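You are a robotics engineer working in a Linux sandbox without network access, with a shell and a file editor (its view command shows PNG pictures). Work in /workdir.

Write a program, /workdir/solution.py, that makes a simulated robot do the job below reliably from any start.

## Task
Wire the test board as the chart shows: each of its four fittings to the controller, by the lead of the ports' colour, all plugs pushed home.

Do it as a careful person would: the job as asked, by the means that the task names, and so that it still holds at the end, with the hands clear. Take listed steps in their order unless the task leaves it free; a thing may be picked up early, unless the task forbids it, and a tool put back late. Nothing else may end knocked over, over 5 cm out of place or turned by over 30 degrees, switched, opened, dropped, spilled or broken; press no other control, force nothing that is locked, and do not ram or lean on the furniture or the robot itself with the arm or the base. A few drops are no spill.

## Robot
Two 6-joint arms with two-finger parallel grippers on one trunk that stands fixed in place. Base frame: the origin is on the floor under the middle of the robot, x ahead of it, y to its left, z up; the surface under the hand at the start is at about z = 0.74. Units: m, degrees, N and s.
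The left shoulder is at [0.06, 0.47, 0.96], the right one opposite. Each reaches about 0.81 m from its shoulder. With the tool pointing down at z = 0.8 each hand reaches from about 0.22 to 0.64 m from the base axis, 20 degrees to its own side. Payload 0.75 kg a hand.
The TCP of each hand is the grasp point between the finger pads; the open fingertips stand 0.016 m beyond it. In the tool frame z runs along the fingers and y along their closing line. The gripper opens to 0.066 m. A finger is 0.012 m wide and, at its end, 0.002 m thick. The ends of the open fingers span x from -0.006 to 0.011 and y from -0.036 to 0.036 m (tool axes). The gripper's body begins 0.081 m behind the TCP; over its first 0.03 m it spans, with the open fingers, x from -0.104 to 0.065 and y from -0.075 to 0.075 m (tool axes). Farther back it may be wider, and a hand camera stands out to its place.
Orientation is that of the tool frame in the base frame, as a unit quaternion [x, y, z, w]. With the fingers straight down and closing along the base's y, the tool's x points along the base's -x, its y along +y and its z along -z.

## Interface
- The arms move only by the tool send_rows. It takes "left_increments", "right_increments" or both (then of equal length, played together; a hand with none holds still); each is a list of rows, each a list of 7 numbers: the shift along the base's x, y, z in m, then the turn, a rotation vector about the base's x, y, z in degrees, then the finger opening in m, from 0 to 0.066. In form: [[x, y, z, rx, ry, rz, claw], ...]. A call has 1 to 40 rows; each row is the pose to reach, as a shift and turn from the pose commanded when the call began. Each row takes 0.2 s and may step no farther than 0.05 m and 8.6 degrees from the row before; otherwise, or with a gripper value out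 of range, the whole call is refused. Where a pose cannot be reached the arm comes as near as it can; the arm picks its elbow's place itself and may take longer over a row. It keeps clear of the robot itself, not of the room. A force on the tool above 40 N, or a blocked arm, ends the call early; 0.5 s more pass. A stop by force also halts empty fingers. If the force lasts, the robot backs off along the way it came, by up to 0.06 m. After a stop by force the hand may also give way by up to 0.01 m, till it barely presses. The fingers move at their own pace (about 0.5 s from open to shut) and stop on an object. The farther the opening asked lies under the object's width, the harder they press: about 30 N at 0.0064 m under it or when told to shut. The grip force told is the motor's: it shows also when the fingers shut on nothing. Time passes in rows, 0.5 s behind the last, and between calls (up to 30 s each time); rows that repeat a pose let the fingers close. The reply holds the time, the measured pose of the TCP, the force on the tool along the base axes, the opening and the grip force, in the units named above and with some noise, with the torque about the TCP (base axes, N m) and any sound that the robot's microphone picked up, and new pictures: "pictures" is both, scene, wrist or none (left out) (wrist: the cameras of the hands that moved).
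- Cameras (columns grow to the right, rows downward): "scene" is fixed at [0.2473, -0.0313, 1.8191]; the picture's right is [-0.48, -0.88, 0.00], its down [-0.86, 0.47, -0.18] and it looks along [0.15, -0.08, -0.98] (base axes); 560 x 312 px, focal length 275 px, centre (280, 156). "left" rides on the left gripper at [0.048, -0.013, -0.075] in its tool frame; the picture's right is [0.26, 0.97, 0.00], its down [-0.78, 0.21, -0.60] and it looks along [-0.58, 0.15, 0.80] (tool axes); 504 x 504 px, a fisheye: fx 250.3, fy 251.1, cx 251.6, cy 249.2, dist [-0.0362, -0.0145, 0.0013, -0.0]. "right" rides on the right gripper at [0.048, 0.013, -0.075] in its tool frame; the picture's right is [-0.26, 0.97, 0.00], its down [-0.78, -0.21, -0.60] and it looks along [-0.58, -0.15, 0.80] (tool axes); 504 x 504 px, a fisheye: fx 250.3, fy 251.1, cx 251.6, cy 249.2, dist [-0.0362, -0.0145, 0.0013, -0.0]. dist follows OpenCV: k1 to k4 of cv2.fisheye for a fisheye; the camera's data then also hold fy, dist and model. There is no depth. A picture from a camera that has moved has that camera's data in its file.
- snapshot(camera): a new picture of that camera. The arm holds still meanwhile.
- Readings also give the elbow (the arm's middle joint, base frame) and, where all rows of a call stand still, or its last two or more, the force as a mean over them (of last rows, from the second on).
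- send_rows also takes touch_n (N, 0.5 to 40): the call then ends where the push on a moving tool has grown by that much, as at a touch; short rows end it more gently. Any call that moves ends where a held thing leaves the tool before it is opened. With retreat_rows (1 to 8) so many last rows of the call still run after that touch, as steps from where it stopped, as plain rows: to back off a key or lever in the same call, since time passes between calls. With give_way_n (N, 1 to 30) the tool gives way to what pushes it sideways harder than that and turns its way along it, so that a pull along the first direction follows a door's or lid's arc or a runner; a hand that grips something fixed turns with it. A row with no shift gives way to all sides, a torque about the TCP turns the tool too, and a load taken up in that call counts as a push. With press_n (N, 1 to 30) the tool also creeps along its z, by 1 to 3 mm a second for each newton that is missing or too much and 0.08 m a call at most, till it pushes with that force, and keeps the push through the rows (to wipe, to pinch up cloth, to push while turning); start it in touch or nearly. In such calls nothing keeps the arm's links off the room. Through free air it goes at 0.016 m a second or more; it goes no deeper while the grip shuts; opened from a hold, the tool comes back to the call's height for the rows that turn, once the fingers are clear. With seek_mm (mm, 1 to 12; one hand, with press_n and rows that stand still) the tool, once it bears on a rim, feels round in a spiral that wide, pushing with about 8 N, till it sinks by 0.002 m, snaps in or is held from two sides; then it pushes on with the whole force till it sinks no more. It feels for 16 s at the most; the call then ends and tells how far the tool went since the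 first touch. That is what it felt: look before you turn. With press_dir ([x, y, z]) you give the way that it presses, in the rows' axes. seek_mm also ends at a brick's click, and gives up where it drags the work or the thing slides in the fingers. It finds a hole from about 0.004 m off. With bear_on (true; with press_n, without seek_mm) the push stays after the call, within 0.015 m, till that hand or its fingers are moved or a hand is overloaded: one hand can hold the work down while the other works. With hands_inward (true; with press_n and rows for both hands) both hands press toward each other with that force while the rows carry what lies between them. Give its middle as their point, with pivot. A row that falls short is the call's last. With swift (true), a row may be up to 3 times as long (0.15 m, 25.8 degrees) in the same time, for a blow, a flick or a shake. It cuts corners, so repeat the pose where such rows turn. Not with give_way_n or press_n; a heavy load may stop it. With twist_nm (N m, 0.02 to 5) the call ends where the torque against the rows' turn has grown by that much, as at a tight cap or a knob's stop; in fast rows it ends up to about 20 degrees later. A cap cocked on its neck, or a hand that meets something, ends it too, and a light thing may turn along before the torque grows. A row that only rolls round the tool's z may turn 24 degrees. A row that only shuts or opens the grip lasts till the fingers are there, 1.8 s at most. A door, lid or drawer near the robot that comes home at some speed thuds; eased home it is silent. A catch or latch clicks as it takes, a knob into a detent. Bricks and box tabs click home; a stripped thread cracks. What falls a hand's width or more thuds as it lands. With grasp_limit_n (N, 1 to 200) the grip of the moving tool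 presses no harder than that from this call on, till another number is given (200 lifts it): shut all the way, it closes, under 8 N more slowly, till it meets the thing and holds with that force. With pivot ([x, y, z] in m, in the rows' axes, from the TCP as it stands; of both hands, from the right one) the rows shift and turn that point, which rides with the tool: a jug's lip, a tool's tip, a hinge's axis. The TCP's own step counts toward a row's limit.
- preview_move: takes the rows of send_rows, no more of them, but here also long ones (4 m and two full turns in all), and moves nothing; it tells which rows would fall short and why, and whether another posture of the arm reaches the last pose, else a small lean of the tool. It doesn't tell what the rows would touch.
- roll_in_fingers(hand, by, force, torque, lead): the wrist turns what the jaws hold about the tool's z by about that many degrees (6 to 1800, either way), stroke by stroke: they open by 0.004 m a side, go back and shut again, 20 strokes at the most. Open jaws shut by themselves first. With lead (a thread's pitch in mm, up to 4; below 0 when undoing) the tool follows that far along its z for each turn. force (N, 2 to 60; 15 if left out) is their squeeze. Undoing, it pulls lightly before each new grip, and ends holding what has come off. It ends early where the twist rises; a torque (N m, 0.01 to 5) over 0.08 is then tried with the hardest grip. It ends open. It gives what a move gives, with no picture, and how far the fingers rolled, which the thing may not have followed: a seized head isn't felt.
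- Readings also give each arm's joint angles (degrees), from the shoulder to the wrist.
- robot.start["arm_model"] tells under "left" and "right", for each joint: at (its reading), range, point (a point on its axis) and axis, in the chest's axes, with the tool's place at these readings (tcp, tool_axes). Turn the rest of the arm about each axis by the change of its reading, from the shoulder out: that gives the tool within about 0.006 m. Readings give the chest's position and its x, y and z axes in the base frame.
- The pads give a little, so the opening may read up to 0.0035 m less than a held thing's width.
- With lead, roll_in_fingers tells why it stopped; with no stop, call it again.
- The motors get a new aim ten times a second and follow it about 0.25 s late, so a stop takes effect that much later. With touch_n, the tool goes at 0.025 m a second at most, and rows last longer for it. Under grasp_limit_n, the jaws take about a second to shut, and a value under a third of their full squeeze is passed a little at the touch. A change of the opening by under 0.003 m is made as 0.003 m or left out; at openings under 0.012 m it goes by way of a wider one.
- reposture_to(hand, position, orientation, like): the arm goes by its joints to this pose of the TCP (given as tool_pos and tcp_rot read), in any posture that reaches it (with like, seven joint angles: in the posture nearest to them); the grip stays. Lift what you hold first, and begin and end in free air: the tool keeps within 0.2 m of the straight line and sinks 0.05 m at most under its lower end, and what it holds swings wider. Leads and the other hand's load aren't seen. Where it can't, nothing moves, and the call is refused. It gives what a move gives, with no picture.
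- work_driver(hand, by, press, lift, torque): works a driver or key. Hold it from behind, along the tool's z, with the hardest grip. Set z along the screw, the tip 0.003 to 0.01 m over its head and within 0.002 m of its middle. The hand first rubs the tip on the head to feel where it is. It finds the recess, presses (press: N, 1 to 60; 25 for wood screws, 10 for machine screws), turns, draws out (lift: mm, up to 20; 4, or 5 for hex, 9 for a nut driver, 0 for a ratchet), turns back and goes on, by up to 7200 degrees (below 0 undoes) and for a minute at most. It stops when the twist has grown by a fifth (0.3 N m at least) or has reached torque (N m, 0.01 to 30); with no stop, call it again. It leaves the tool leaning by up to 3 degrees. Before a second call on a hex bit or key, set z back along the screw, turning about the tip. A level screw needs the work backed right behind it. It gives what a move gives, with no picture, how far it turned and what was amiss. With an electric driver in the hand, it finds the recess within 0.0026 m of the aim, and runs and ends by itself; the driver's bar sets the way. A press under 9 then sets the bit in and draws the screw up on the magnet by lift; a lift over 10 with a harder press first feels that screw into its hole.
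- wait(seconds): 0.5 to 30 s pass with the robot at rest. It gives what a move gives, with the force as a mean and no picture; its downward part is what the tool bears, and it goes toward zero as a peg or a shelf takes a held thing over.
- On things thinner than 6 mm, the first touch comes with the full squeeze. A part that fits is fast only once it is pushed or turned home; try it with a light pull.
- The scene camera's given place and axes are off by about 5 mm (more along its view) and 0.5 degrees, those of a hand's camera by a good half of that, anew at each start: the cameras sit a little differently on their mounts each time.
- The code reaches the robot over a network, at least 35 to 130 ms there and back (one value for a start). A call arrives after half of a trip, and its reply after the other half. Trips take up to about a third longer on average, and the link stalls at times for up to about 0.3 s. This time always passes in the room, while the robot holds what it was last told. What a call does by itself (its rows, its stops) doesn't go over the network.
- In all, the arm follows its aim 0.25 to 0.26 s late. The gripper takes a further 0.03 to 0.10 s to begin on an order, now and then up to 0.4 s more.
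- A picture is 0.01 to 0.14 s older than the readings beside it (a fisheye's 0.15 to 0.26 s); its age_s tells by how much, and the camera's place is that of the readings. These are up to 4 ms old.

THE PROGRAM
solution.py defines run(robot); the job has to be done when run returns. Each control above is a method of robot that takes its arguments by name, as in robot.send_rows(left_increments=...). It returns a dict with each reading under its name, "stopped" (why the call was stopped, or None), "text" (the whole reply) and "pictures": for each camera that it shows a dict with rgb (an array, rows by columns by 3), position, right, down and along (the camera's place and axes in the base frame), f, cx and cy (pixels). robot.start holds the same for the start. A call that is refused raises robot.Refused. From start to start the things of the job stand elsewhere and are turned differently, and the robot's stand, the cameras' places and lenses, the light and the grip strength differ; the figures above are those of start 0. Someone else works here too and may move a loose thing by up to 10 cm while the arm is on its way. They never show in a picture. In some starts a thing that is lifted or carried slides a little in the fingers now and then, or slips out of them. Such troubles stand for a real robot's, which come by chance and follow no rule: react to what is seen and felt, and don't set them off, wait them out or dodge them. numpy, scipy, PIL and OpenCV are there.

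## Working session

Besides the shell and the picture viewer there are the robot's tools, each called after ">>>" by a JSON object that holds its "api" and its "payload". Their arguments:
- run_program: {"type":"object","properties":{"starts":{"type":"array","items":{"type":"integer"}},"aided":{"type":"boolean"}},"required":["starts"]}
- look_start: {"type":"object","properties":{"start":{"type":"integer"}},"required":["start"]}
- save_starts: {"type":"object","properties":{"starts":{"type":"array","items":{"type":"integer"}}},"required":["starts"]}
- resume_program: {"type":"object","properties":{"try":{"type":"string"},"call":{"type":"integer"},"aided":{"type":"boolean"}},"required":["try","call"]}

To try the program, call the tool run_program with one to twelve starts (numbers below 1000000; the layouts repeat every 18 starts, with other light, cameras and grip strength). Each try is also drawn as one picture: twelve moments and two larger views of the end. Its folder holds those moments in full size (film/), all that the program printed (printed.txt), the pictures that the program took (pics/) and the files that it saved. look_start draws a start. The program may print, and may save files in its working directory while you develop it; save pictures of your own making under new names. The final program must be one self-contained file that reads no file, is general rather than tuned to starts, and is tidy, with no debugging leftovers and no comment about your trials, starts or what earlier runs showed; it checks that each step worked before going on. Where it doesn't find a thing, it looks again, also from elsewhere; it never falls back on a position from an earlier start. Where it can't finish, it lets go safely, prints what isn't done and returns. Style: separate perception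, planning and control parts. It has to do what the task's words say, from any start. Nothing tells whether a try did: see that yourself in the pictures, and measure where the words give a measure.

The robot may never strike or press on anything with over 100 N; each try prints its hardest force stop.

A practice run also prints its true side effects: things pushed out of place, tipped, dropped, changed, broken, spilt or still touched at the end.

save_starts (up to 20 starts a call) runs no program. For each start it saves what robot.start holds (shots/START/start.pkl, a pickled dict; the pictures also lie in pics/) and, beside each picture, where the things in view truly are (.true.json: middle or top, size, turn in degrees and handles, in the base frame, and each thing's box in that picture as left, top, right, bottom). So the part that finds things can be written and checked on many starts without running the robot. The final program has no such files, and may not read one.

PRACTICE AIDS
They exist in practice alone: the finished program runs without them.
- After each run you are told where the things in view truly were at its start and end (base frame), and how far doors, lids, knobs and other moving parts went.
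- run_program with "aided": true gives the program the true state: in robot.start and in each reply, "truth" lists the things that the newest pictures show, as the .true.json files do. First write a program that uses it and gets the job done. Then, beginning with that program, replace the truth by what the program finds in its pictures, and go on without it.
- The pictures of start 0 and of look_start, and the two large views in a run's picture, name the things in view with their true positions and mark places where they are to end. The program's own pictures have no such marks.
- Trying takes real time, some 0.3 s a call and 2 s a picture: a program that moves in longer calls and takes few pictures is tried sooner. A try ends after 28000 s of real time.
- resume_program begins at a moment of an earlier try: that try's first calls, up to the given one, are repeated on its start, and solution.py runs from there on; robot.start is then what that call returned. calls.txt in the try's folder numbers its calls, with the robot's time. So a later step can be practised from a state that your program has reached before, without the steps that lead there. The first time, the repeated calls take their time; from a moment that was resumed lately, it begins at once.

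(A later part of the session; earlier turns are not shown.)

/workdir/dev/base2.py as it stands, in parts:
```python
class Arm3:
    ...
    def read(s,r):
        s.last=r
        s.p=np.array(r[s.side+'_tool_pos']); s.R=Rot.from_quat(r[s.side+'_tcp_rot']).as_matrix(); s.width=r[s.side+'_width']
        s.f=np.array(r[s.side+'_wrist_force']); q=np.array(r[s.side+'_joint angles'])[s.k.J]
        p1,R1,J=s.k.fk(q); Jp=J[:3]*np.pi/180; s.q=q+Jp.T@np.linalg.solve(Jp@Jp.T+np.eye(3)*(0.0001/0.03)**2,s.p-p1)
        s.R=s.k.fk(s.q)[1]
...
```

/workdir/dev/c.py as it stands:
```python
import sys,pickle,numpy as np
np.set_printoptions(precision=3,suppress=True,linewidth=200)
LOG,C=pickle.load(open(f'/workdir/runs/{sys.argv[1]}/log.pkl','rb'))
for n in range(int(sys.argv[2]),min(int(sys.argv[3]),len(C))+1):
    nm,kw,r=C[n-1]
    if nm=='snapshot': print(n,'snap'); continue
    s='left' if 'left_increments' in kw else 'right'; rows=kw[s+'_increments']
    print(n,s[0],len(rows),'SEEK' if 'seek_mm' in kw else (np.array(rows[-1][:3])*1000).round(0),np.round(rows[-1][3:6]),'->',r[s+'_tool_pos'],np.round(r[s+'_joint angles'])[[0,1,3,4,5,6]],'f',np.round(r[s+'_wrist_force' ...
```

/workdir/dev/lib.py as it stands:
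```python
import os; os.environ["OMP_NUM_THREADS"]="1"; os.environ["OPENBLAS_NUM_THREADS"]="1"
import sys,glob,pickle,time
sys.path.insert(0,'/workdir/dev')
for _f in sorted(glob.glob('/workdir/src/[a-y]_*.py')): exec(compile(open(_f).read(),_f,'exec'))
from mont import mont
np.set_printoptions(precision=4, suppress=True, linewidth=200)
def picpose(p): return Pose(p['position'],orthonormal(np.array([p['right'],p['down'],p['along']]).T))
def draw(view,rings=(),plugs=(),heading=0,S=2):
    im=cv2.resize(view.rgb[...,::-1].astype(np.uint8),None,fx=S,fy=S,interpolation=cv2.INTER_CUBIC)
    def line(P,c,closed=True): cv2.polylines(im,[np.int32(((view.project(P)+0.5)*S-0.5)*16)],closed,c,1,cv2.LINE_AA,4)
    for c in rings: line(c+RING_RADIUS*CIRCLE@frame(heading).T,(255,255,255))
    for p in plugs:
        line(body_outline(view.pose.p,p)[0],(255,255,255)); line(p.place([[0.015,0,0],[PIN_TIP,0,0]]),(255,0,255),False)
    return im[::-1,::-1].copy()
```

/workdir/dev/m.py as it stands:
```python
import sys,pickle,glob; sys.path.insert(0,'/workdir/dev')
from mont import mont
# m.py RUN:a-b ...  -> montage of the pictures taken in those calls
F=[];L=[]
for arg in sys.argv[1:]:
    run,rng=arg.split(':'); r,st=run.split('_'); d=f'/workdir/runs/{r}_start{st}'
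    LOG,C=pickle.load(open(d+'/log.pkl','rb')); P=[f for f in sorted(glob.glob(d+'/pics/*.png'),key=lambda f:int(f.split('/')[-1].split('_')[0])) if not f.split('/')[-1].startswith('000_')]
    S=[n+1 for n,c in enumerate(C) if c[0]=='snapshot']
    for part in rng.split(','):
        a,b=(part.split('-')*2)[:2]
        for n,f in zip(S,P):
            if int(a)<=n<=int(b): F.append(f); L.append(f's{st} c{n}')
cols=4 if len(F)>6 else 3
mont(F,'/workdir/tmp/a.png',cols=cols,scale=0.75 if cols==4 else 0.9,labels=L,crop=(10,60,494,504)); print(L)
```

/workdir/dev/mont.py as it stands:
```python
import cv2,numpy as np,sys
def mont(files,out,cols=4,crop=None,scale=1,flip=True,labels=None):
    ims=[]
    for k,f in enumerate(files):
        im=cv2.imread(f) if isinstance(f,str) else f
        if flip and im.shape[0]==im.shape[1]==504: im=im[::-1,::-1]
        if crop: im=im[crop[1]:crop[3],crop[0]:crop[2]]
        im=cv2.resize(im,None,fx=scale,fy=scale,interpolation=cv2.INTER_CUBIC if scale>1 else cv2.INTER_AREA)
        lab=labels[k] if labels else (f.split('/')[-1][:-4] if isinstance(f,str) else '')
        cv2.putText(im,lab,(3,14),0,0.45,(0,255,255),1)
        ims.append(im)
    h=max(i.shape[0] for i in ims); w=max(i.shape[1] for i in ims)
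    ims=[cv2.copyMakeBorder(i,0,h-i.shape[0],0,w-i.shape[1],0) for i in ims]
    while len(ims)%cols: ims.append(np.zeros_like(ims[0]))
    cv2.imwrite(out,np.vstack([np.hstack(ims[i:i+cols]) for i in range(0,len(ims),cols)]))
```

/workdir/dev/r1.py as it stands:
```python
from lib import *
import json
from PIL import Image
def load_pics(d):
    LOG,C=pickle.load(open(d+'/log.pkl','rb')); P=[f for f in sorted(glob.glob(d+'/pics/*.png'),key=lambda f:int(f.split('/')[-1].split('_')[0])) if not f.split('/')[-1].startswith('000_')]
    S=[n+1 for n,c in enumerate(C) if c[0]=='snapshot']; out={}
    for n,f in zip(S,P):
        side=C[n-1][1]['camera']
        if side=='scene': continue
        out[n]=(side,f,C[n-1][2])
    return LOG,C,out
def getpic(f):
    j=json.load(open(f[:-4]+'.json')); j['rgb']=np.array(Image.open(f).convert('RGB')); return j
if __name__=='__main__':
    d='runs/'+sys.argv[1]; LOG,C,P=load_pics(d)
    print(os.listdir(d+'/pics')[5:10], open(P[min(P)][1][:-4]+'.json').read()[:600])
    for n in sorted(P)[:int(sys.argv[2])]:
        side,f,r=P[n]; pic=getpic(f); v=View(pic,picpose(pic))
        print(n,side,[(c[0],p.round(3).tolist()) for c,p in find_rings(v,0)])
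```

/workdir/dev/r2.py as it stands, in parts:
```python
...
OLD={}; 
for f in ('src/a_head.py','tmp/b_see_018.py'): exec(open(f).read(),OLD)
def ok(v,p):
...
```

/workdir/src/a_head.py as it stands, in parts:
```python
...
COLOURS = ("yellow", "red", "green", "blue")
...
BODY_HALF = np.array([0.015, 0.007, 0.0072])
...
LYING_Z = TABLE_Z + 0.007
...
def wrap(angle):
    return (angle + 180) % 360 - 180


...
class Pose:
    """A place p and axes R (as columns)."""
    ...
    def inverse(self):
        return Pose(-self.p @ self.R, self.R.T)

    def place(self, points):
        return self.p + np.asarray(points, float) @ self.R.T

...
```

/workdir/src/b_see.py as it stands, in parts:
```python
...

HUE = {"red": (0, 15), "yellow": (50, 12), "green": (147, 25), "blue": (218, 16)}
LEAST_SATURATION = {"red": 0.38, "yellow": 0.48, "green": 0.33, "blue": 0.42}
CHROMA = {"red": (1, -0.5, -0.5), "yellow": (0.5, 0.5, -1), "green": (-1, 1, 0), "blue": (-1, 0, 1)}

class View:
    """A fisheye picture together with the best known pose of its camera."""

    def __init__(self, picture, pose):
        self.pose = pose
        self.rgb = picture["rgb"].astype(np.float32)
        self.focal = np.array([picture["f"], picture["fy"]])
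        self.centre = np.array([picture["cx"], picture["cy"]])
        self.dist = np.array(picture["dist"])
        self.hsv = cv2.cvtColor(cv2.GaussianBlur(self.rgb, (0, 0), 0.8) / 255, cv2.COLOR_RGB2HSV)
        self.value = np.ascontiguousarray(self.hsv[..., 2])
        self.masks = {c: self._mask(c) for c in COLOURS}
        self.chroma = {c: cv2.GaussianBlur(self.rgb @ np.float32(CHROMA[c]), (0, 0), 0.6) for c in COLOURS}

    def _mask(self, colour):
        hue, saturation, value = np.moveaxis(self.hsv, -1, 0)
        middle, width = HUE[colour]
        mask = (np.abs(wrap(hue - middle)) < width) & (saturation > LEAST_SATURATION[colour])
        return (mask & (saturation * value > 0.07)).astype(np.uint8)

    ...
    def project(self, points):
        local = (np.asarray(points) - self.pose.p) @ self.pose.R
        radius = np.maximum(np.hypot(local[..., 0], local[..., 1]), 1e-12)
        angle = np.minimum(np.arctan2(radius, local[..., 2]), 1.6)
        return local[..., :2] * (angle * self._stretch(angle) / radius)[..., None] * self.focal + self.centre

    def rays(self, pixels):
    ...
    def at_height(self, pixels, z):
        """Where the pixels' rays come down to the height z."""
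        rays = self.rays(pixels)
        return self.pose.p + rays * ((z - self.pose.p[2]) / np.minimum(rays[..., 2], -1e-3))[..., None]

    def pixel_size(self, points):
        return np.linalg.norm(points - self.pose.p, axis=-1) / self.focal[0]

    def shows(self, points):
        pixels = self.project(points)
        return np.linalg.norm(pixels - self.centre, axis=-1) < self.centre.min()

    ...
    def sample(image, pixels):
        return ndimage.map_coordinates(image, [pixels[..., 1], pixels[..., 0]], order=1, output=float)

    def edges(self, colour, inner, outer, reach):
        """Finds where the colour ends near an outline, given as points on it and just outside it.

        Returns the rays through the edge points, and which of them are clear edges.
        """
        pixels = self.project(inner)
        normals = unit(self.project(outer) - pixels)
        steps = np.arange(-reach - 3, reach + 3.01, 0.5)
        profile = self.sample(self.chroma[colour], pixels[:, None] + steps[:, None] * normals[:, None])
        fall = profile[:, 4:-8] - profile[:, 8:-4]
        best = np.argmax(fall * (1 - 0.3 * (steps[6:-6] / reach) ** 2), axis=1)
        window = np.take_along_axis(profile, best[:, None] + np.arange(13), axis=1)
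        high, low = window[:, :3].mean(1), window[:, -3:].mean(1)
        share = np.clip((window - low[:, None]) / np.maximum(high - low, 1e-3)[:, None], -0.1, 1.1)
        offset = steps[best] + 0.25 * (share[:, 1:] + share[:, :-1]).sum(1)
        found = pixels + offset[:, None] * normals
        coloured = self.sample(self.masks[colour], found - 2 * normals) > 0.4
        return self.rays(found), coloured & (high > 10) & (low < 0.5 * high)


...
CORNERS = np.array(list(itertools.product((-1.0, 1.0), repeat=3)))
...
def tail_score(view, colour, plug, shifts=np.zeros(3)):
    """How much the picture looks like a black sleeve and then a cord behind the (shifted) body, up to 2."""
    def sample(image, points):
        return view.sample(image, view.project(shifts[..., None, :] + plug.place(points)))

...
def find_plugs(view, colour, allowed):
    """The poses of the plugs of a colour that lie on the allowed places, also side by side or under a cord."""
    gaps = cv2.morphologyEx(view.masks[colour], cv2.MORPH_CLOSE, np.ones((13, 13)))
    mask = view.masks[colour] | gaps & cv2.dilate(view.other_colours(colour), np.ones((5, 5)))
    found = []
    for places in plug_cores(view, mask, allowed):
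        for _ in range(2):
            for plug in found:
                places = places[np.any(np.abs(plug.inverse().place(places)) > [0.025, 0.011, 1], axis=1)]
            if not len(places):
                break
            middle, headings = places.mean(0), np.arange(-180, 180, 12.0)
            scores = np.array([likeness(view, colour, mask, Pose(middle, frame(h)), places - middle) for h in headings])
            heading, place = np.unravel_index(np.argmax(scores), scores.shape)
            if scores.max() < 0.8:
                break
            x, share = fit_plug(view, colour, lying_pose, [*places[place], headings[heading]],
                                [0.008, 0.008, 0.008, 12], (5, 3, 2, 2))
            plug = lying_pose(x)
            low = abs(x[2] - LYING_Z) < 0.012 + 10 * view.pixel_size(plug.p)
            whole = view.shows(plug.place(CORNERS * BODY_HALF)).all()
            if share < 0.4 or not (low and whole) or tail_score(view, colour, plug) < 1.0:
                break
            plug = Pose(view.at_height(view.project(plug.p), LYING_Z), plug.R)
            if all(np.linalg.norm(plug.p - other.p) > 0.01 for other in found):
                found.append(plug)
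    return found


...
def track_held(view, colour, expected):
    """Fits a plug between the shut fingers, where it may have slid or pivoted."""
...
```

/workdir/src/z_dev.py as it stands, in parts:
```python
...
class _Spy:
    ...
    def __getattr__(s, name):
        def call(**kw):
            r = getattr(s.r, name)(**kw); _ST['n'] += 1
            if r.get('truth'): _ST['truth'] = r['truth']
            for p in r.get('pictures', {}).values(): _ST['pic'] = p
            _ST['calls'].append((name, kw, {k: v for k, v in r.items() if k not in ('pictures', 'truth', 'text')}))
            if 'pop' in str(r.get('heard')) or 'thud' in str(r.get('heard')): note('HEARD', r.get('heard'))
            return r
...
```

View /workdir/tmp/a.png

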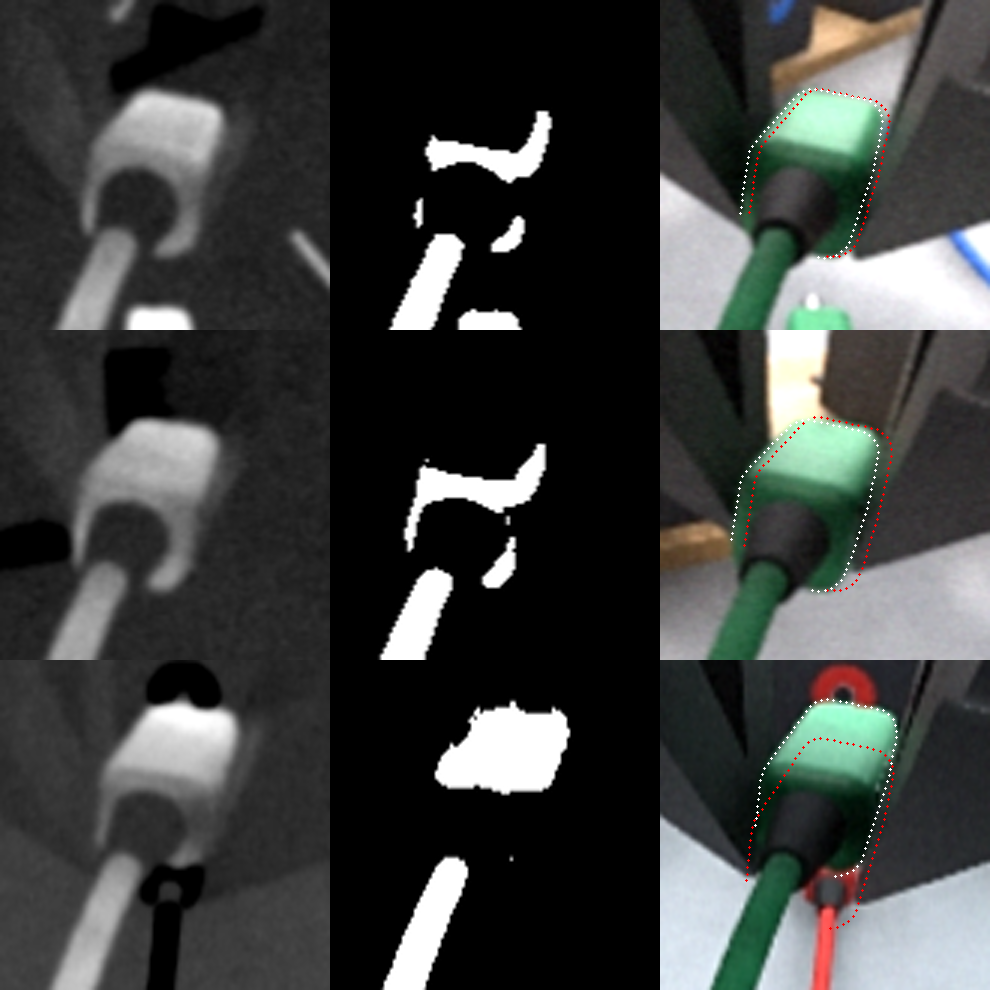

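```bash
cd /workdir; cat > dev/h1.py <<'EOF'
from lib import *
def wb(rgb):
    px=rgb[::4,::4].reshape(-1,3).astype(np.float32); px=px[(px.min(1)>50)&(px.max(1)<245)]
    g=np.median(px/px.mean(1,keepdims=True),axis=0); return g
D={c:[[],[]] for c in COLOURS}; G=[]; BG=[[],[]]
for d in sorted(glob.glob('runs/01[6-9]*')):
    LOG,C=pickle.load(open(d+'/log.pkl','rb'))
    for e in LOG:
        if e['tag'] in('pick','inhand') and 'pic' in e and e['a'][-1 if e['tag']=='pick' else 0]>0.25:
            rgb=e['pic']['rgb']; g=wb(rgb); G.append((d[-7:],e['side'],*g)); v=View(e['pic'],Pose(*e['cam'])); pl=Pose(*e['plug'])
            pts=v.project(pl.place([[x,y,.007] for x in np.linspace(-.011,.011,6) for y in (-.003,0,.003)])).round().astype(int)
            for k,gg in enumerate((np.ones(3),g)):
                hsv=cv2.cvtColor(cv2.GaussianBlur((rgb/gg).astype(np.float32),(0,0),.8)/255,cv2.COLOR_RGB2HSV)
                D[e['colour']][k].append(np.median(hsv[pts[:,1],pts[:,0]]+[0,0,0]-[[360,0,0]]*(hsv[pts[:,1],pts[:,0],:1]>300),axis=0))
                if e['n']%4==0:
                    s=hsv[::6,::6].reshape(-1,3); BG[k].append(s[(s[:,1]*s[:,2]>0.05)])
for c in COLOURS:
    for k in (0,1):
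        A=np.array(D[c][k]); print(c,k,len(A),'h',np.percentile(A[:,0],[0,2,50,98,100]).round(),'s',np.percentile(A[:,1],[0,2,10,50]).round(2),'sv',np.percentile(A[:,1]*A[:,2],[0,2,50]).round(2))
for k in (0,1):
    B=np.vstack(BG[k]); print('all pixels',k)
    for c in COLOURS:
        m=np.abs(wrap(B[:,0]-HUE[c][0]))<HUE[c][1]; print('  ',c,np.histogram(B[m&(B[:,1]*B[:,2]>.07),1],np.r_[np.arange(.1,.61,.05),1])[0])
g=np.array([x[2:] for x in G],float); print(g.min(0),g.max(0))
import collections; K=collections.defaultdict(list)
for x in G: K[x[:2]].append(x[2:])
print(np.max([np.std(v,axis=0) for v in K.values()],axis=0))
EOF
python3 dev/h1.py
```

```text
yellow 0 151 h [40. 41. 46. 48. 49.] s [0.47 0.53 0.57 0.67] sv [0.29 0.31 0.45]
yellow 1 151 h [43. 43. 45. 46. 46.] s [0.51 0.55 0.59 0.69] sv [0.29 0.3  0.46]
red 0 188 h [-4. -3.  1.  3.  4.] s [0.44 0.45 0.49 0.58] sv [0.21 0.24 0.36]
red 1 188 h [0. 1. 1. 3. 3.] s [0.47 0.48 0.51 0.59] sv [0.23 0.25 0.38]
green 0 208 h [137. 140. 146. 154. 159.] s [0.26 0.32 0.38 0.46] sv [0.13 0.15 0.23]
green 1 208 h [141. 142. 143. 145. 146.] s [0.27 0.32 0.37 0.44] sv [0.13 0.15 0.22]
blue 0 149 h [218. 218. 221. 224. 224.] s [0.43 0.46 0.51 0.58] sv [0.25 0.25 0.37]
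blue 1 149 h [220. 220. 221. 223. 223.] s [0.44 0.44 0.49 0.56] sv [0.24 0.26 0.35]
all pixels 0
   yellow [1368  999  555  897  862  658  477  469  535  735 9818]
   red [ 222  434  480  596  588  563  680  883 1096 1584 9907]
   green [ 119  306  437  458  510  759 1105 1645 1743 2101 4303]
   blue [8966 3726  581  425  505  486  491  621  851  925 7280]
all pixels 1
   yellow [  320   304   392   382   366   390   473   450   567   683 10068]
   red [  145   350   709   604   599   623   614   809  1107  1430 10425]
   green [  62  264  386  440  528  847 1226 1738 1640 2333 3593]
   blue [ 135  342  435  441  421  472  495  612  860 1012 6941]
[0.9077 0.9847 0.9603] [1.0353 1.0211 1.0885]
[0.0065 0.002  0.0045]
```

```bash
cd /workdir; cp src/b_see.py tmp/b_see_019.py; python3 - <<'EOF'
p='/workdir/src/b_see.py'; s=open(p).read()
def rep(a,b):
    global s
    assert s.count(a)>=1,a
    s=s.replace(a,b)
rep('''HUE = {"red": (0, 15), "yellow": (50, 12), "green": (147, 25), "blue": (218, 16)}
LEAST_SATURATION = {"red": 0.38, "yellow": 0.48, "green": 0.33, "blue": 0.42}''','''HUE = {"red": (1, 12), "yellow": (48, 9), "green": (143, 22), "blue": (221, 14)}
LEAST_SATURATION = {"red": 0.32, "yellow": 0.4, "green": 0.2, "blue": 0.3}''')
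rep('''class View:''','''def white_balanced(rgb):
    """The picture without its colour cast; most of what it shows is grey."""
    pixels = rgb[::4, ::4].reshape(-1, 3).astype(np.float32)
    pixels = np.vstack([pixels[(pixels.min(1) > 50) & (pixels.max(1) < 245)], np.ones((1, 3), np.float32)])
    return rgb / np.clip(np.median(pixels / pixels.mean(1, keepdims=True), axis=0), 0.85, 1.15)


class View:''')
rep('self.rgb = picture["rgb"].astype(np.float32)','self.rgb = white_balanced(picture["rgb"])')
rep("(saturation * value > 0.07)","(saturation * value > 0.05)")
rep('''        coloured = self.sample(self.masks[colour], found - 2 * normals) > 0.4
        return self.rays(found), coloured & (high > 10) & (low < 0.5 * high)''','''        hue = self.hsv[..., 0][tuple(np.clip(np.round(found - 2 * normals).astype(int), 0, self.last).T[::-1])]
        coloured = np.abs(wrap(hue - HUE[colour][0])) < 1.3 * HUE[colour][1]
        return self.rays(found), coloured & (high > 7) & (low < 0.5 * high)''')
rep('''        self.dist = np.array(picture["dist"])
''','''        self.dist = np.array(picture["dist"])
        self.last = np.array(self.rgb.shape[1::-1]) - 1
''')
open(p,'w').write(s)
EOF
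cat > dev/h2.py <<'EOF'
from r1 import *
OLD={}
for f in ('src/a_head.py','tmp/b_see_019.py'): exec(open(f).read(),OLD)
S=[];T=[]
for d in sorted(glob.glob('runs/01[7-9]*')):
    LOG,C=pickle.load(open(d+'/log.pkl','rb'))
    for e in LOG:
        if e['tag']=='inhand' and (e['n']%2==0 or e['a'][0]<.65):
            v=View(e['pic'],Pose(*e['cam'])); p,s=track_held(v,e['colour'],Pose(*e['prior'])); o=Pose(*e['plug'])
            t=min([t for t in e['truth'] if t['name']==e['colour']+' plug'],key=lambda t:np.linalg.norm(t['centre']-p.p))
            S.append((e['a'][0],s,*((o.inverse()@p).p*1000),np.degrees(np.arcsin(p.R[2,0]))-(t['tilt']-90),np.degrees(np.arcsin(o.R[2,0]))-(t['tilt']-90),COLOURS.index(e['colour'])))
            if s<.65 or e['a'][0]<.6 or abs(S[-1][5])>4: print(d,e['n'],e['colour'],np.round(S[-1],2),t['tilt'])
    e=[e for e in LOG if e['tag']=='check'][0]
    if len(T)<8 and d[-2:] in ('t0','10','t4','t8','15','16','t9'):
        v=View(e['pic'],Pose(*e['cam'])); im=(v.rgb[...,::-1]*0.6).astype(np.uint8)
        for c,col in zip(COLOURS,((0,255,255),(0,0,255),(0,255,0),(255,80,0))): im[v.masks[c]>0]=col
        T.append(cv2.resize(im[::-1,::-1],(330,330),interpolation=cv2.INTER_AREA))
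S=np.array(S); print(len(S),S.mean(0),S.std(0))
for c in range(4): print(COLOURS[c],S[S[:,-1]==c].mean(0).round(2))
cv2.imwrite('tmp/a.png',np.vstack([np.hstack(T[:4]),np.hstack(T[4:8])]))
EOF
python3 dev/h2.py
```

```text
runs/018_start1 56 yellow [ 0.68  0.64  0.31  0.08 -0.48 -1.15 -1.15  0.  ] 92Traceback (most recent call last):
  File "/workdir/dev/h2.py", line 13, in <module>
    e=[e for e in LOG if e['tag']=='check'][0]
      ~~~~~~~~~~~~~~~~~~~~~~~~~~~~~~~~~~~~~^^^
IndexError: list index out of range
```

View /workdir/tmp/a.png

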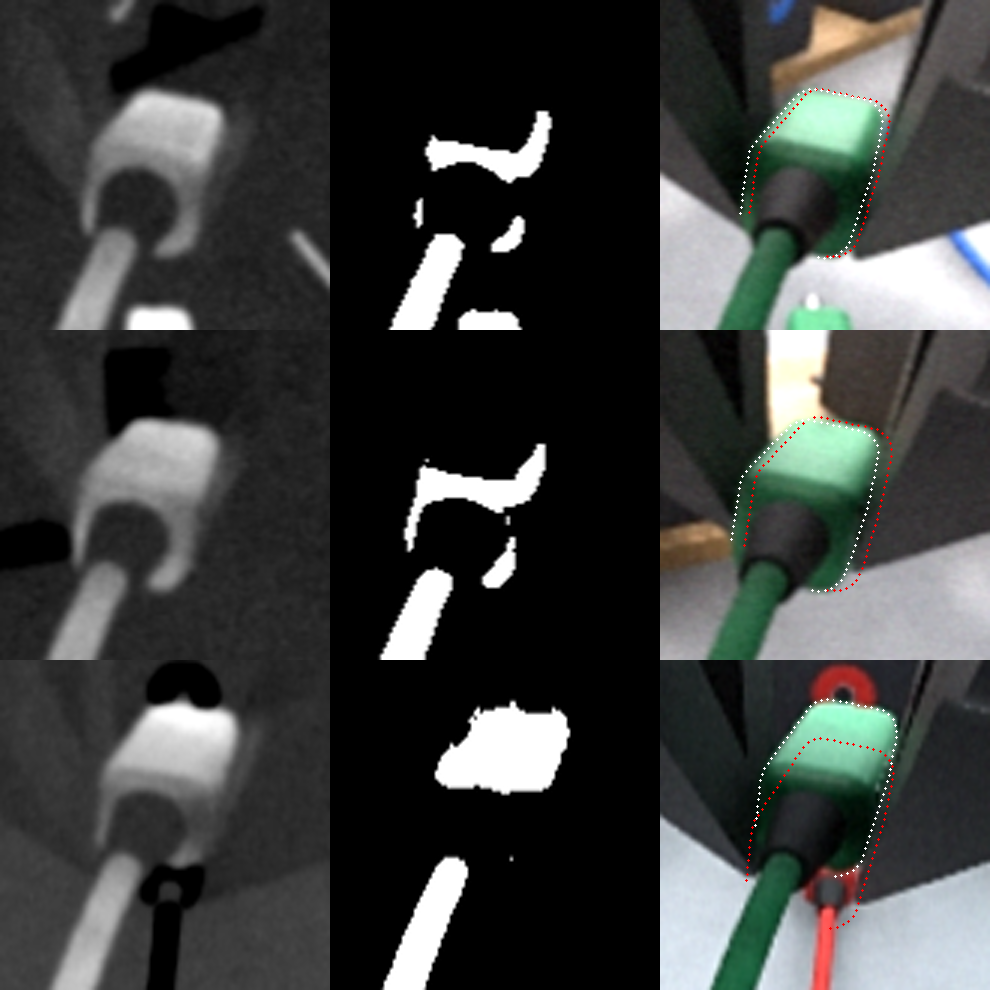

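```bash
cd /workdir; sed -i "s/e=\[e for e in LOG if e\['tag'\]=='check'\]\[0\]/e=[e for e in LOG if e['tag'] in('check','pick')][2]/" dev/h2.py; python3 dev/h2.py
```

```text
runs/018_start1 56 yellow [ 0.68  0.64  0.31  0.08 -0.48 -1.15 -1.15  0.  ] 92
runs/018_start8 137 green [ 0.56  0.69 -0.06  0.04 -0.01 -0.9  -0.9   2.  ] 91
runs/018_start9 88 yellow [ 0.62  0.61 -0.02  0.    0.03 -3.85 -3.85  0.  ] 93
runs/019_start10 162 green [ 0.32  0.92  0.55  0.13 -0.32  1.37  1.39  2.  ] 79
runs/019_start10 205 green [ 0.39  0.83 -0.81 -0.18  0.58 -1.87 -1.91  2.  ] 80
runs/019_start10 223 green [ 0.28  0.66 -1.32 -0.43 -1.32 -1.08 14.23  2.  ] 82
runs/019_start15 120 green [ 0.47  0.86  1.21  0.19 -0.4   0.92  0.94  2.  ] 88
runs/019_start16 270 yellow [ 0.76  0.71 -0.15 -0.3   0.61 -4.11 -0.47  0.  ] 91
runs/019_start8 139 green [ 0.59  0.79  0.03  0.08 -0.07 -0.67 -0.67  2.  ] 91
134 [ 0.8299  0.8571 -0.0314 -0.0005 -0.0023 -0.9629 -0.7676  1.5224] [0.1223 0.0818 0.2069 0.0589 0.1656 1.2622 1.8828 1.0631]
yellow [ 0.86  0.86 -0.01 -0.01  0.02 -1.4  -1.28  0.  ]
red [ 0.84  0.84  0.   -0.   -0.02 -1.08 -0.98  1.  ]
green [ 0.77  0.86 -0.06  0.   -0.02 -0.36  0.11  2.  ]
blue [ 0.87  0.88 -0.05  0.    0.02 -1.18 -1.16  3.  ]
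```

View /workdir/tmp/a.png

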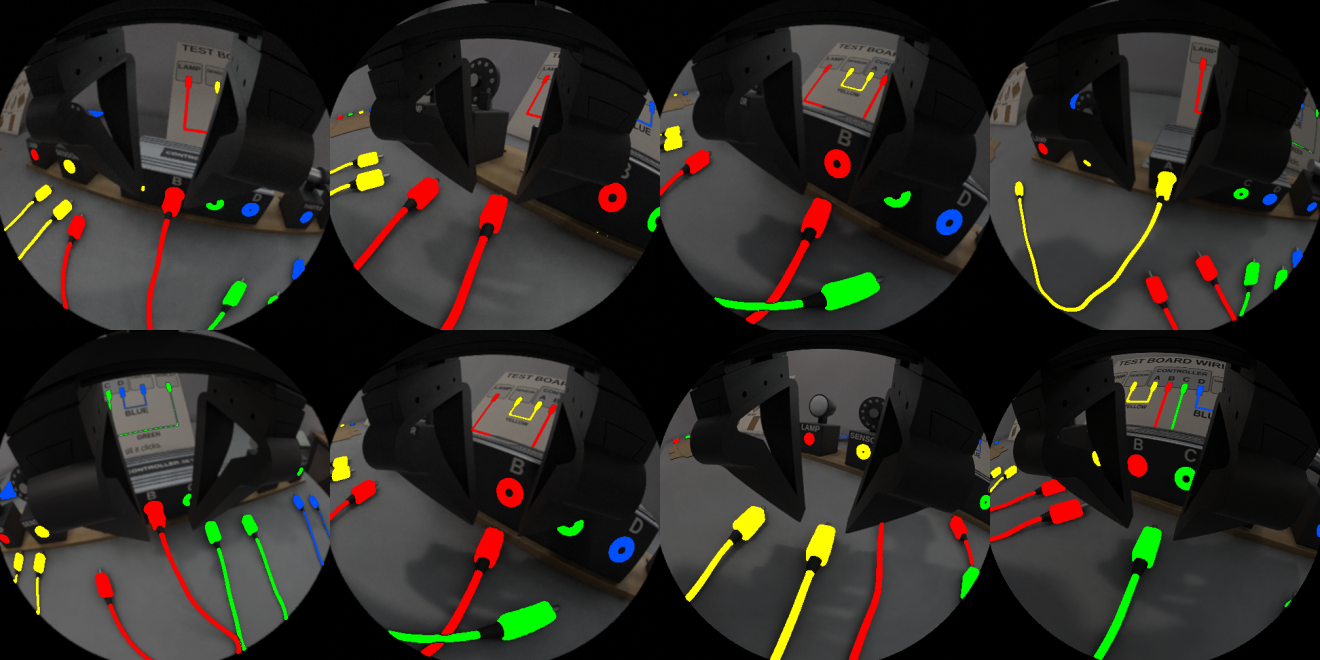

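```bash
cd /workdir; python3 - <<'EOF'
p='/workdir/src/z_dev.py'; s=open(p).read()
s=s.replace("if k not in ('pictures', 'truth', 'text')}))","if k not in ('pictures', 'text') and (k != 'truth' or name == 'snapshot')}))")
open(p,'w').write(s)
p='/workdir/src/b_see.py'; s=open(p).read()
def rep(a,b):
    global s
    assert s.count(a)>=1,a
    s=s.replace(a,b)
rep('''            low = abs(x[2] - LYING_Z) < 0.012 + 10 * view.pixel_size(plug.p)
            whole = view.shows(plug.place(CORNERS * BODY_HALF)).all()
            if share < 0.4 or not (low and whole) or tail_score(view, colour, plug) < 1.0:
                break
            plug = Pose(view.at_height(view.project(plug.p), LYING_Z), plug.R)
''','''            doubt = 0.004 + 12 * view.pixel_size(plug.p)
            whole = view.shows(plug.place(CORNERS * BODY_HALF)).all()
            DBG.append((colour, x.round(3), round(share,2), round(float(tail_score(view, colour, plug)),2), round(scores.max(),2), whole))
            if share < 0.4 or not whole or not -2 * doubt < x[2] - LYING_Z < 0.05 or tail_score(view, colour, plug) < 1:
                break
            if x[2] < LYING_Z + doubt:
                plug = Pose(view.at_height(view.project(plug.p), LYING_Z), plug.R)
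''')
s=s.replace("SIGHT =","DBG=[]\nSIGHT =",1)
open(p,'w').write(s)
EOF
cat > dev/r6.py <<'EOF'
from r1 import *
d='runs/'+sys.argv[1]; LOG,C,P=load_pics(d); T=[]
for a in sys.argv[2:]:
    c=[k for k in COLOURS if k[0]==a[0]][0]; n=int(a[1:]); pic=getpic(P[n][1]); v=View(pic,picpose(pic)); DBG.clear()
    F=find_plugs(v,c,lambda p:p[:,0]<0.5); print(n,[(x[1].tolist(),*map(float,x[2:])) for x in DBG],[(t['centre'],t['yaw']+90,t['tilt']) for t in P[n][2].get('truth') or [] if t['name']==c+' plug'])
    T.append(cv2.resize(draw(v,plugs=F)[300:,100:-100],None,fx=.45,fy=.45,interpolation=cv2.INTER_AREA))
while len(T)%4: T.append(T[0]*0)
cv2.imwrite('tmp/a.png',np.vstack([np.hstack(T[i:i+4]) for i in range(0,len(T),4)]))
EOF
python3 dev/r6.py 019_start10 r366 r372 r384 r574 g589 g654 g663 g693
```

```text
366 [([0.38, 0.018, 0.737, 86.493], 0.81, 0.61, 1.17, 0.0)] []
372 [([0.383, 0.022, 0.767, 83.309], 0.66, 1.03, 1.24, 1.0)] []
384 [([0.383, 0.022, 0.77, 84.024], 0.69, 1.05, 1.23, 1.0)] []
574 [([0.201, -0.064, 0.73, -21.804], 0.59, 0.57, 1.08, 0.0)] []
589 [([0.411, -0.067, 0.742, 10.565], 0.84, 1.2, 1.28, 1.0)] []
654 [([0.45, 0.013, 0.755, -74.509], 0.8, 1.68, 1.4, 1.0)] []
663 [([0.44, 0.012, 0.748, 11.952], 0.54, 1.01, 0.92, 1.0)] []
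693 [([0.44, 0.013, 0.748, 13.767], 0.47, 0.94, 0.92, 1.0)] []
```

View /workdir/tmp/a.png

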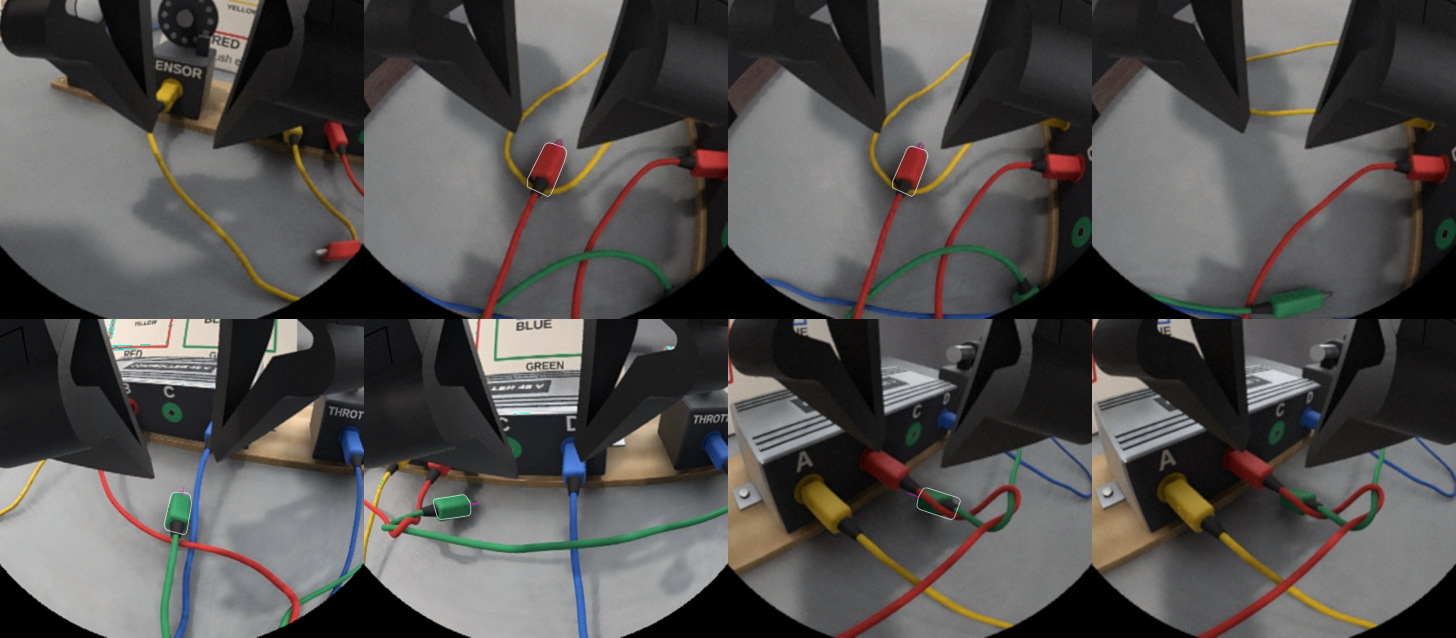

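```bash
cd /workdir; cat > dev/t1.py <<'EOF'
from r1 import *
def top(v,x0,x1,y0,y1,res=0.0007,z=0.744):
    X,Y=np.meshgrid(np.arange(x1,x0,-res),np.arange(y1,y0,-res),indexing='ij')
    u=v.project(np.stack([X,Y,np.full_like(X,z)],-1)).astype(np.float32)
    return cv2.remap(np.clip(v.rgb[...,::-1]*1.3,0,255).astype(np.uint8),u[...,0],u[...,1],cv2.INTER_CUBIC)
if __name__=='__main__':
    T=[]
    for run,n,yc in (('018_start10',66,0.03),('019_start10',44,0.03),('019_start10',46,0.03),('019_start10',79,0.03),('019_start10',193,0.0),('019_start10',321,0.0)):
        LOG,C,P=load_pics('runs/'+run); pic=getpic(P[n][1]); v=View(pic,picpose(pic))
        im=top(v,0.2,0.5,yc-.16,yc+.16); cv2.putText(im,'%s %d'%(run,n),(3,14),0,.5,(0,255,255),1); T.append(im[:428,:457])
    cv2.imwrite('tmp/a.png',np.vstack([np.hstack(T[:3]),np.hstack(T[3:])]))
EOF
python3 dev/t1.py
```

```text
(no output)
```

View /workdir/tmp/a.png

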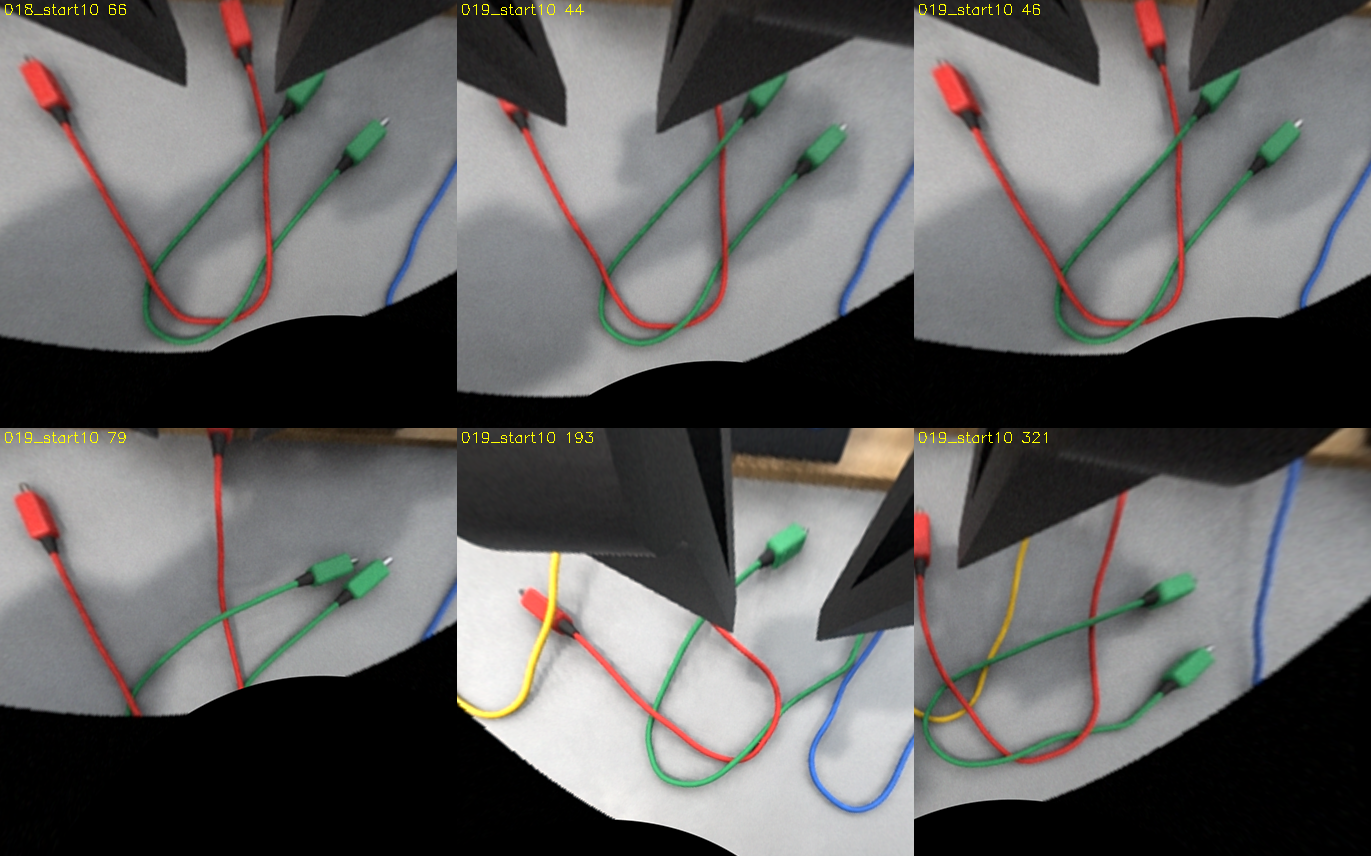

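```bash
cd /workdir; python3 dev/s.py 019 16 | cut -c1-200 | tail -9;  python3 dev/c.py 019_start16 294 300; python3 dev/m.py 019_16:179-186,295-300,320,354
```

```text
  146 y425,371,40>185 l25 c0 +15 y:1.2 
  179 y349,359,55>299 l20 c0 SETBACK@188(the fingers shut to 0.0162 m, which is not the yellow lead) h 
  192 b408,-186,-49>-81 r25 c0 +15 b:0.3 
  226 g411,-38,-29>-191 r25 c1 +15 g:-1.2 
  259 y354,356,53>300 l20 c0 +12 y:0.5 
  292 r464,211,26>410 l25 c2 DRAW@295(red 6.8 9.6 0.065 20) HEARD@297(pop) SETBACK@299(the red plug is no longer where it was) y:0.3 y:BARE r:-0.1 g:0.3 b:-0.2 b:0.2 g:-1.4 
  316 y473,181,-12>185 l25 c2 DRAW@320(yellow 4.2 5.2 0.064 20) +15 y:0.8 
  351 r466,145,-29>410 l20 c3 DRAW@354(red 8.1 7.1 0.052 20) CORDW@359(0.002) LAY@360([0.407, 0.235, 0.747] -0.06 3.024) h 
  368 r407,242,5>410 l20 c3 +12 r:0.6 r:0.5 y:0.2 y:0.7 r:0.1 g:0.2 b:-0.4 b:0.3 g:-1.1 END@418(8 ) ## 
294 l 3 [ -0.   6. -28.] [-1.  1.  1.] -> [0.4472, 0.1973, 0.8308] [ 45.  29.  99. -33.  47.  93.] f [ 0. -0.  3.] 0.0278 401.2  
295 snap
296 l 4 [ 18.   2. -45.] [-1. -0.  0.] -> [0.4558, 0.2, 0.7871] [ 44.  35.  98. -36.  42.  96.] f [-14.   7.  14.] 0.0265 403.0  
297 l 3 [ 4.  3. -5.] [-0.  0. -0.] -> [0.4653, 0.2072, 0.7759] [ 42.  36.  98. -36.  41.  96.] f [-5.  6.  3.] 0.0278 404.2 pop 
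298 l 3 [-9. -5. 11.] [-0. -0. -0.] -> [0.4602, 0.2023, 0.7796] [ 43.  36.  98. -36.  41.  96.] f [ 4. -3. -5.] 0.0278 405.4  
299 snap
300 l 4 [-11.  -5.  27.] [ 0.  0. -0.] -> [0.4509, 0.1953, 0.8067] [ 44.  32.  98. -34.  44.  95.] f [ 6. -5. -4.] 0.0278 407.0  
['s16 c179', 's16 c182', 's16 c184', 's16 c186', 's16 c295', 's16 c299', 's16 c320', 's16 c354']
```

View /workdir/tmp/a.png

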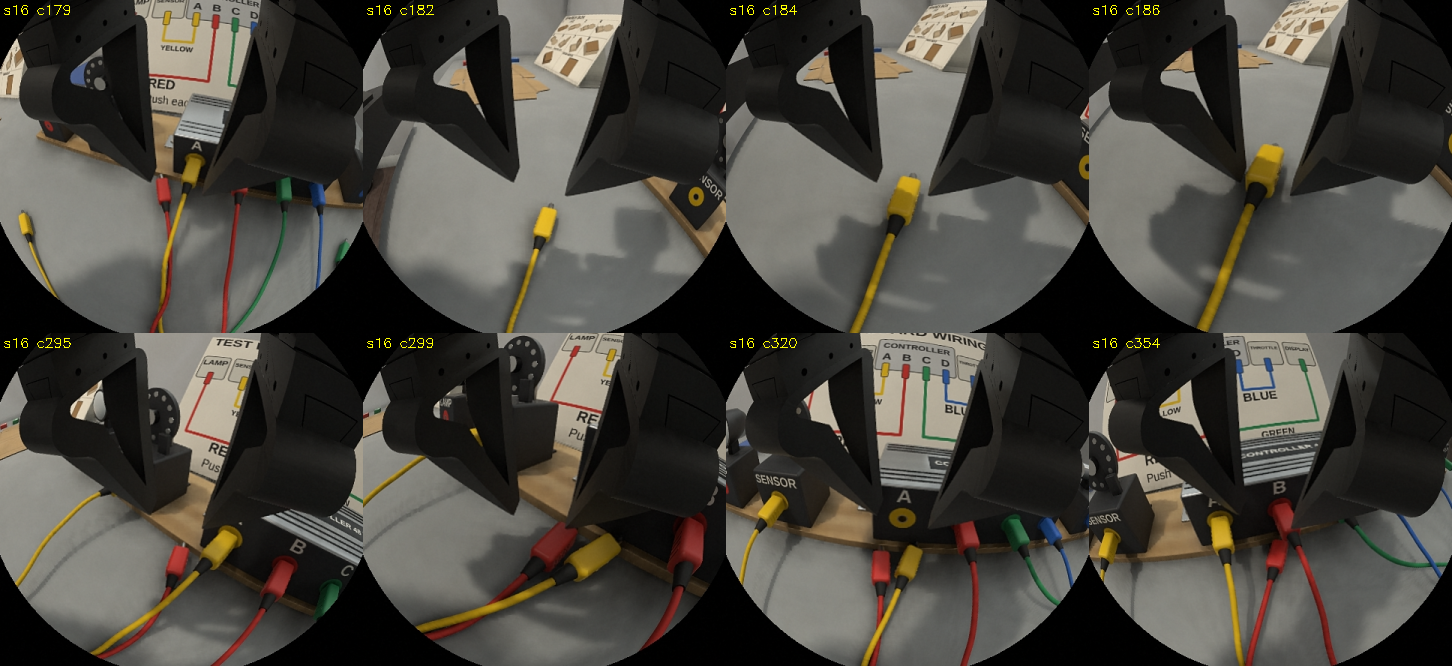

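```bash
cd /workdir; grep -E "^(18[0-9]) " runs/019_start16/notes.txt | cut -c1-170; python3 dev/c.py 019_start16 181 187 | grep -v snap; python3 dev/s.py 019 16 | cut -c1-200 | head -6; grep -h " held " runs/01[789]*/notes.txt | sed 's/[][]/ /g' | awk '{print $4}' | sort -n | awk '{a[NR]=$1} END{print NR,a[1],a[2],a[3],a[int(NR*.1)],a[int(NR/2)],a[int(NR*.9)],a[NR-2],a[NR-1],a[NR]}'; grep -h " held " runs/01[789]*/notes.txt | sed 's/[][]/ /g' | awk '{print $5}' | sort -n | awk '{a[NR]=$1} END{print NR,a[1],a[2],a[3],a[int(NR*.1)],a[int(NR/2)],a[int(NR*.9)],a[NR-2],a[NR-1],a[NR]}'; grep -E "^(1[0-4][0-9]) pick|pick.*" runs/019_start16/notes.txt | grep -E "^29[0-9]" | cut -c1-150
```

```text
184 pick 1.0 true [0.354, 0.358, 0.747] yaw 54.0 tilt 90 est-true [-3.6 -0.9  0. ]
186 pick 1.0 true [0.354, 0.358, 0.747] yaw 54.0 tilt 90 est-true [-3.  -0.5 -0.5]
188 SETBACK the fingers shut to 0.0162 m, which is not the yellow lead 
181 l 3 [ -3.   2. -39.] [-0.  2.  0.] -> [0.3391, 0.3394, 0.8307] [ 38.   9. 131. -30.  44. 115.] f [ 1. -2.  3.] 0.0278 252.5  
183 l 4 [  9.  10. -50.] [-1.  0. -1.] -> [0.3485, 0.3496, 0.7805] [ 35.  18. 132. -36.  34. 120.] f [-0.  0.  3.] 0.0278 254.2  
185 l 6 [ -1.  -5. -28.] [-0. -0. -1.] -> [0.3495, 0.3466, 0.7575] [ 35.  22. 132. -41.  31. 126.] f [-3.  1. 19.] 0.027 256.2  
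187 l 4 [0. 0. 0.] [0. 0. 0.] -> [0.3505, 0.3456, 0.7577] [ 36.  22. 132. -42.  30. 127.] f [ 1. -0.  1.] 0.0162 257.2  stopped in row 1 (left hand): the force 
019_start16 418 
  22 g448,28,11>-192 r30 c2~ LAY@34([0.408, -0.03, 0.747] -0.231 0.623) h 
  42 g426,87,15>82 l25 c0 +12 g:0.4 
  77 r427,170,-26>133 l20 c2 +15 r:0.3 
  110 b441,-139,-35>34 r30 c2 +15 b:-0.9 
  146 y425,371,40>185 l25 c0 +15 y:1.2 
147 -4.7 -3.6 -2.8 -2.2 -0.1 2. 3.1 3.4 3.8
147 8.9 9.1 9.9 10.5 12.3 14.1 16.2 17.2 21.1
299 pick 0.0 true [0.466, 0.198, 0.747] yaw 5.0 tilt 90 est-true [-1.2 13.5  0. ]
```

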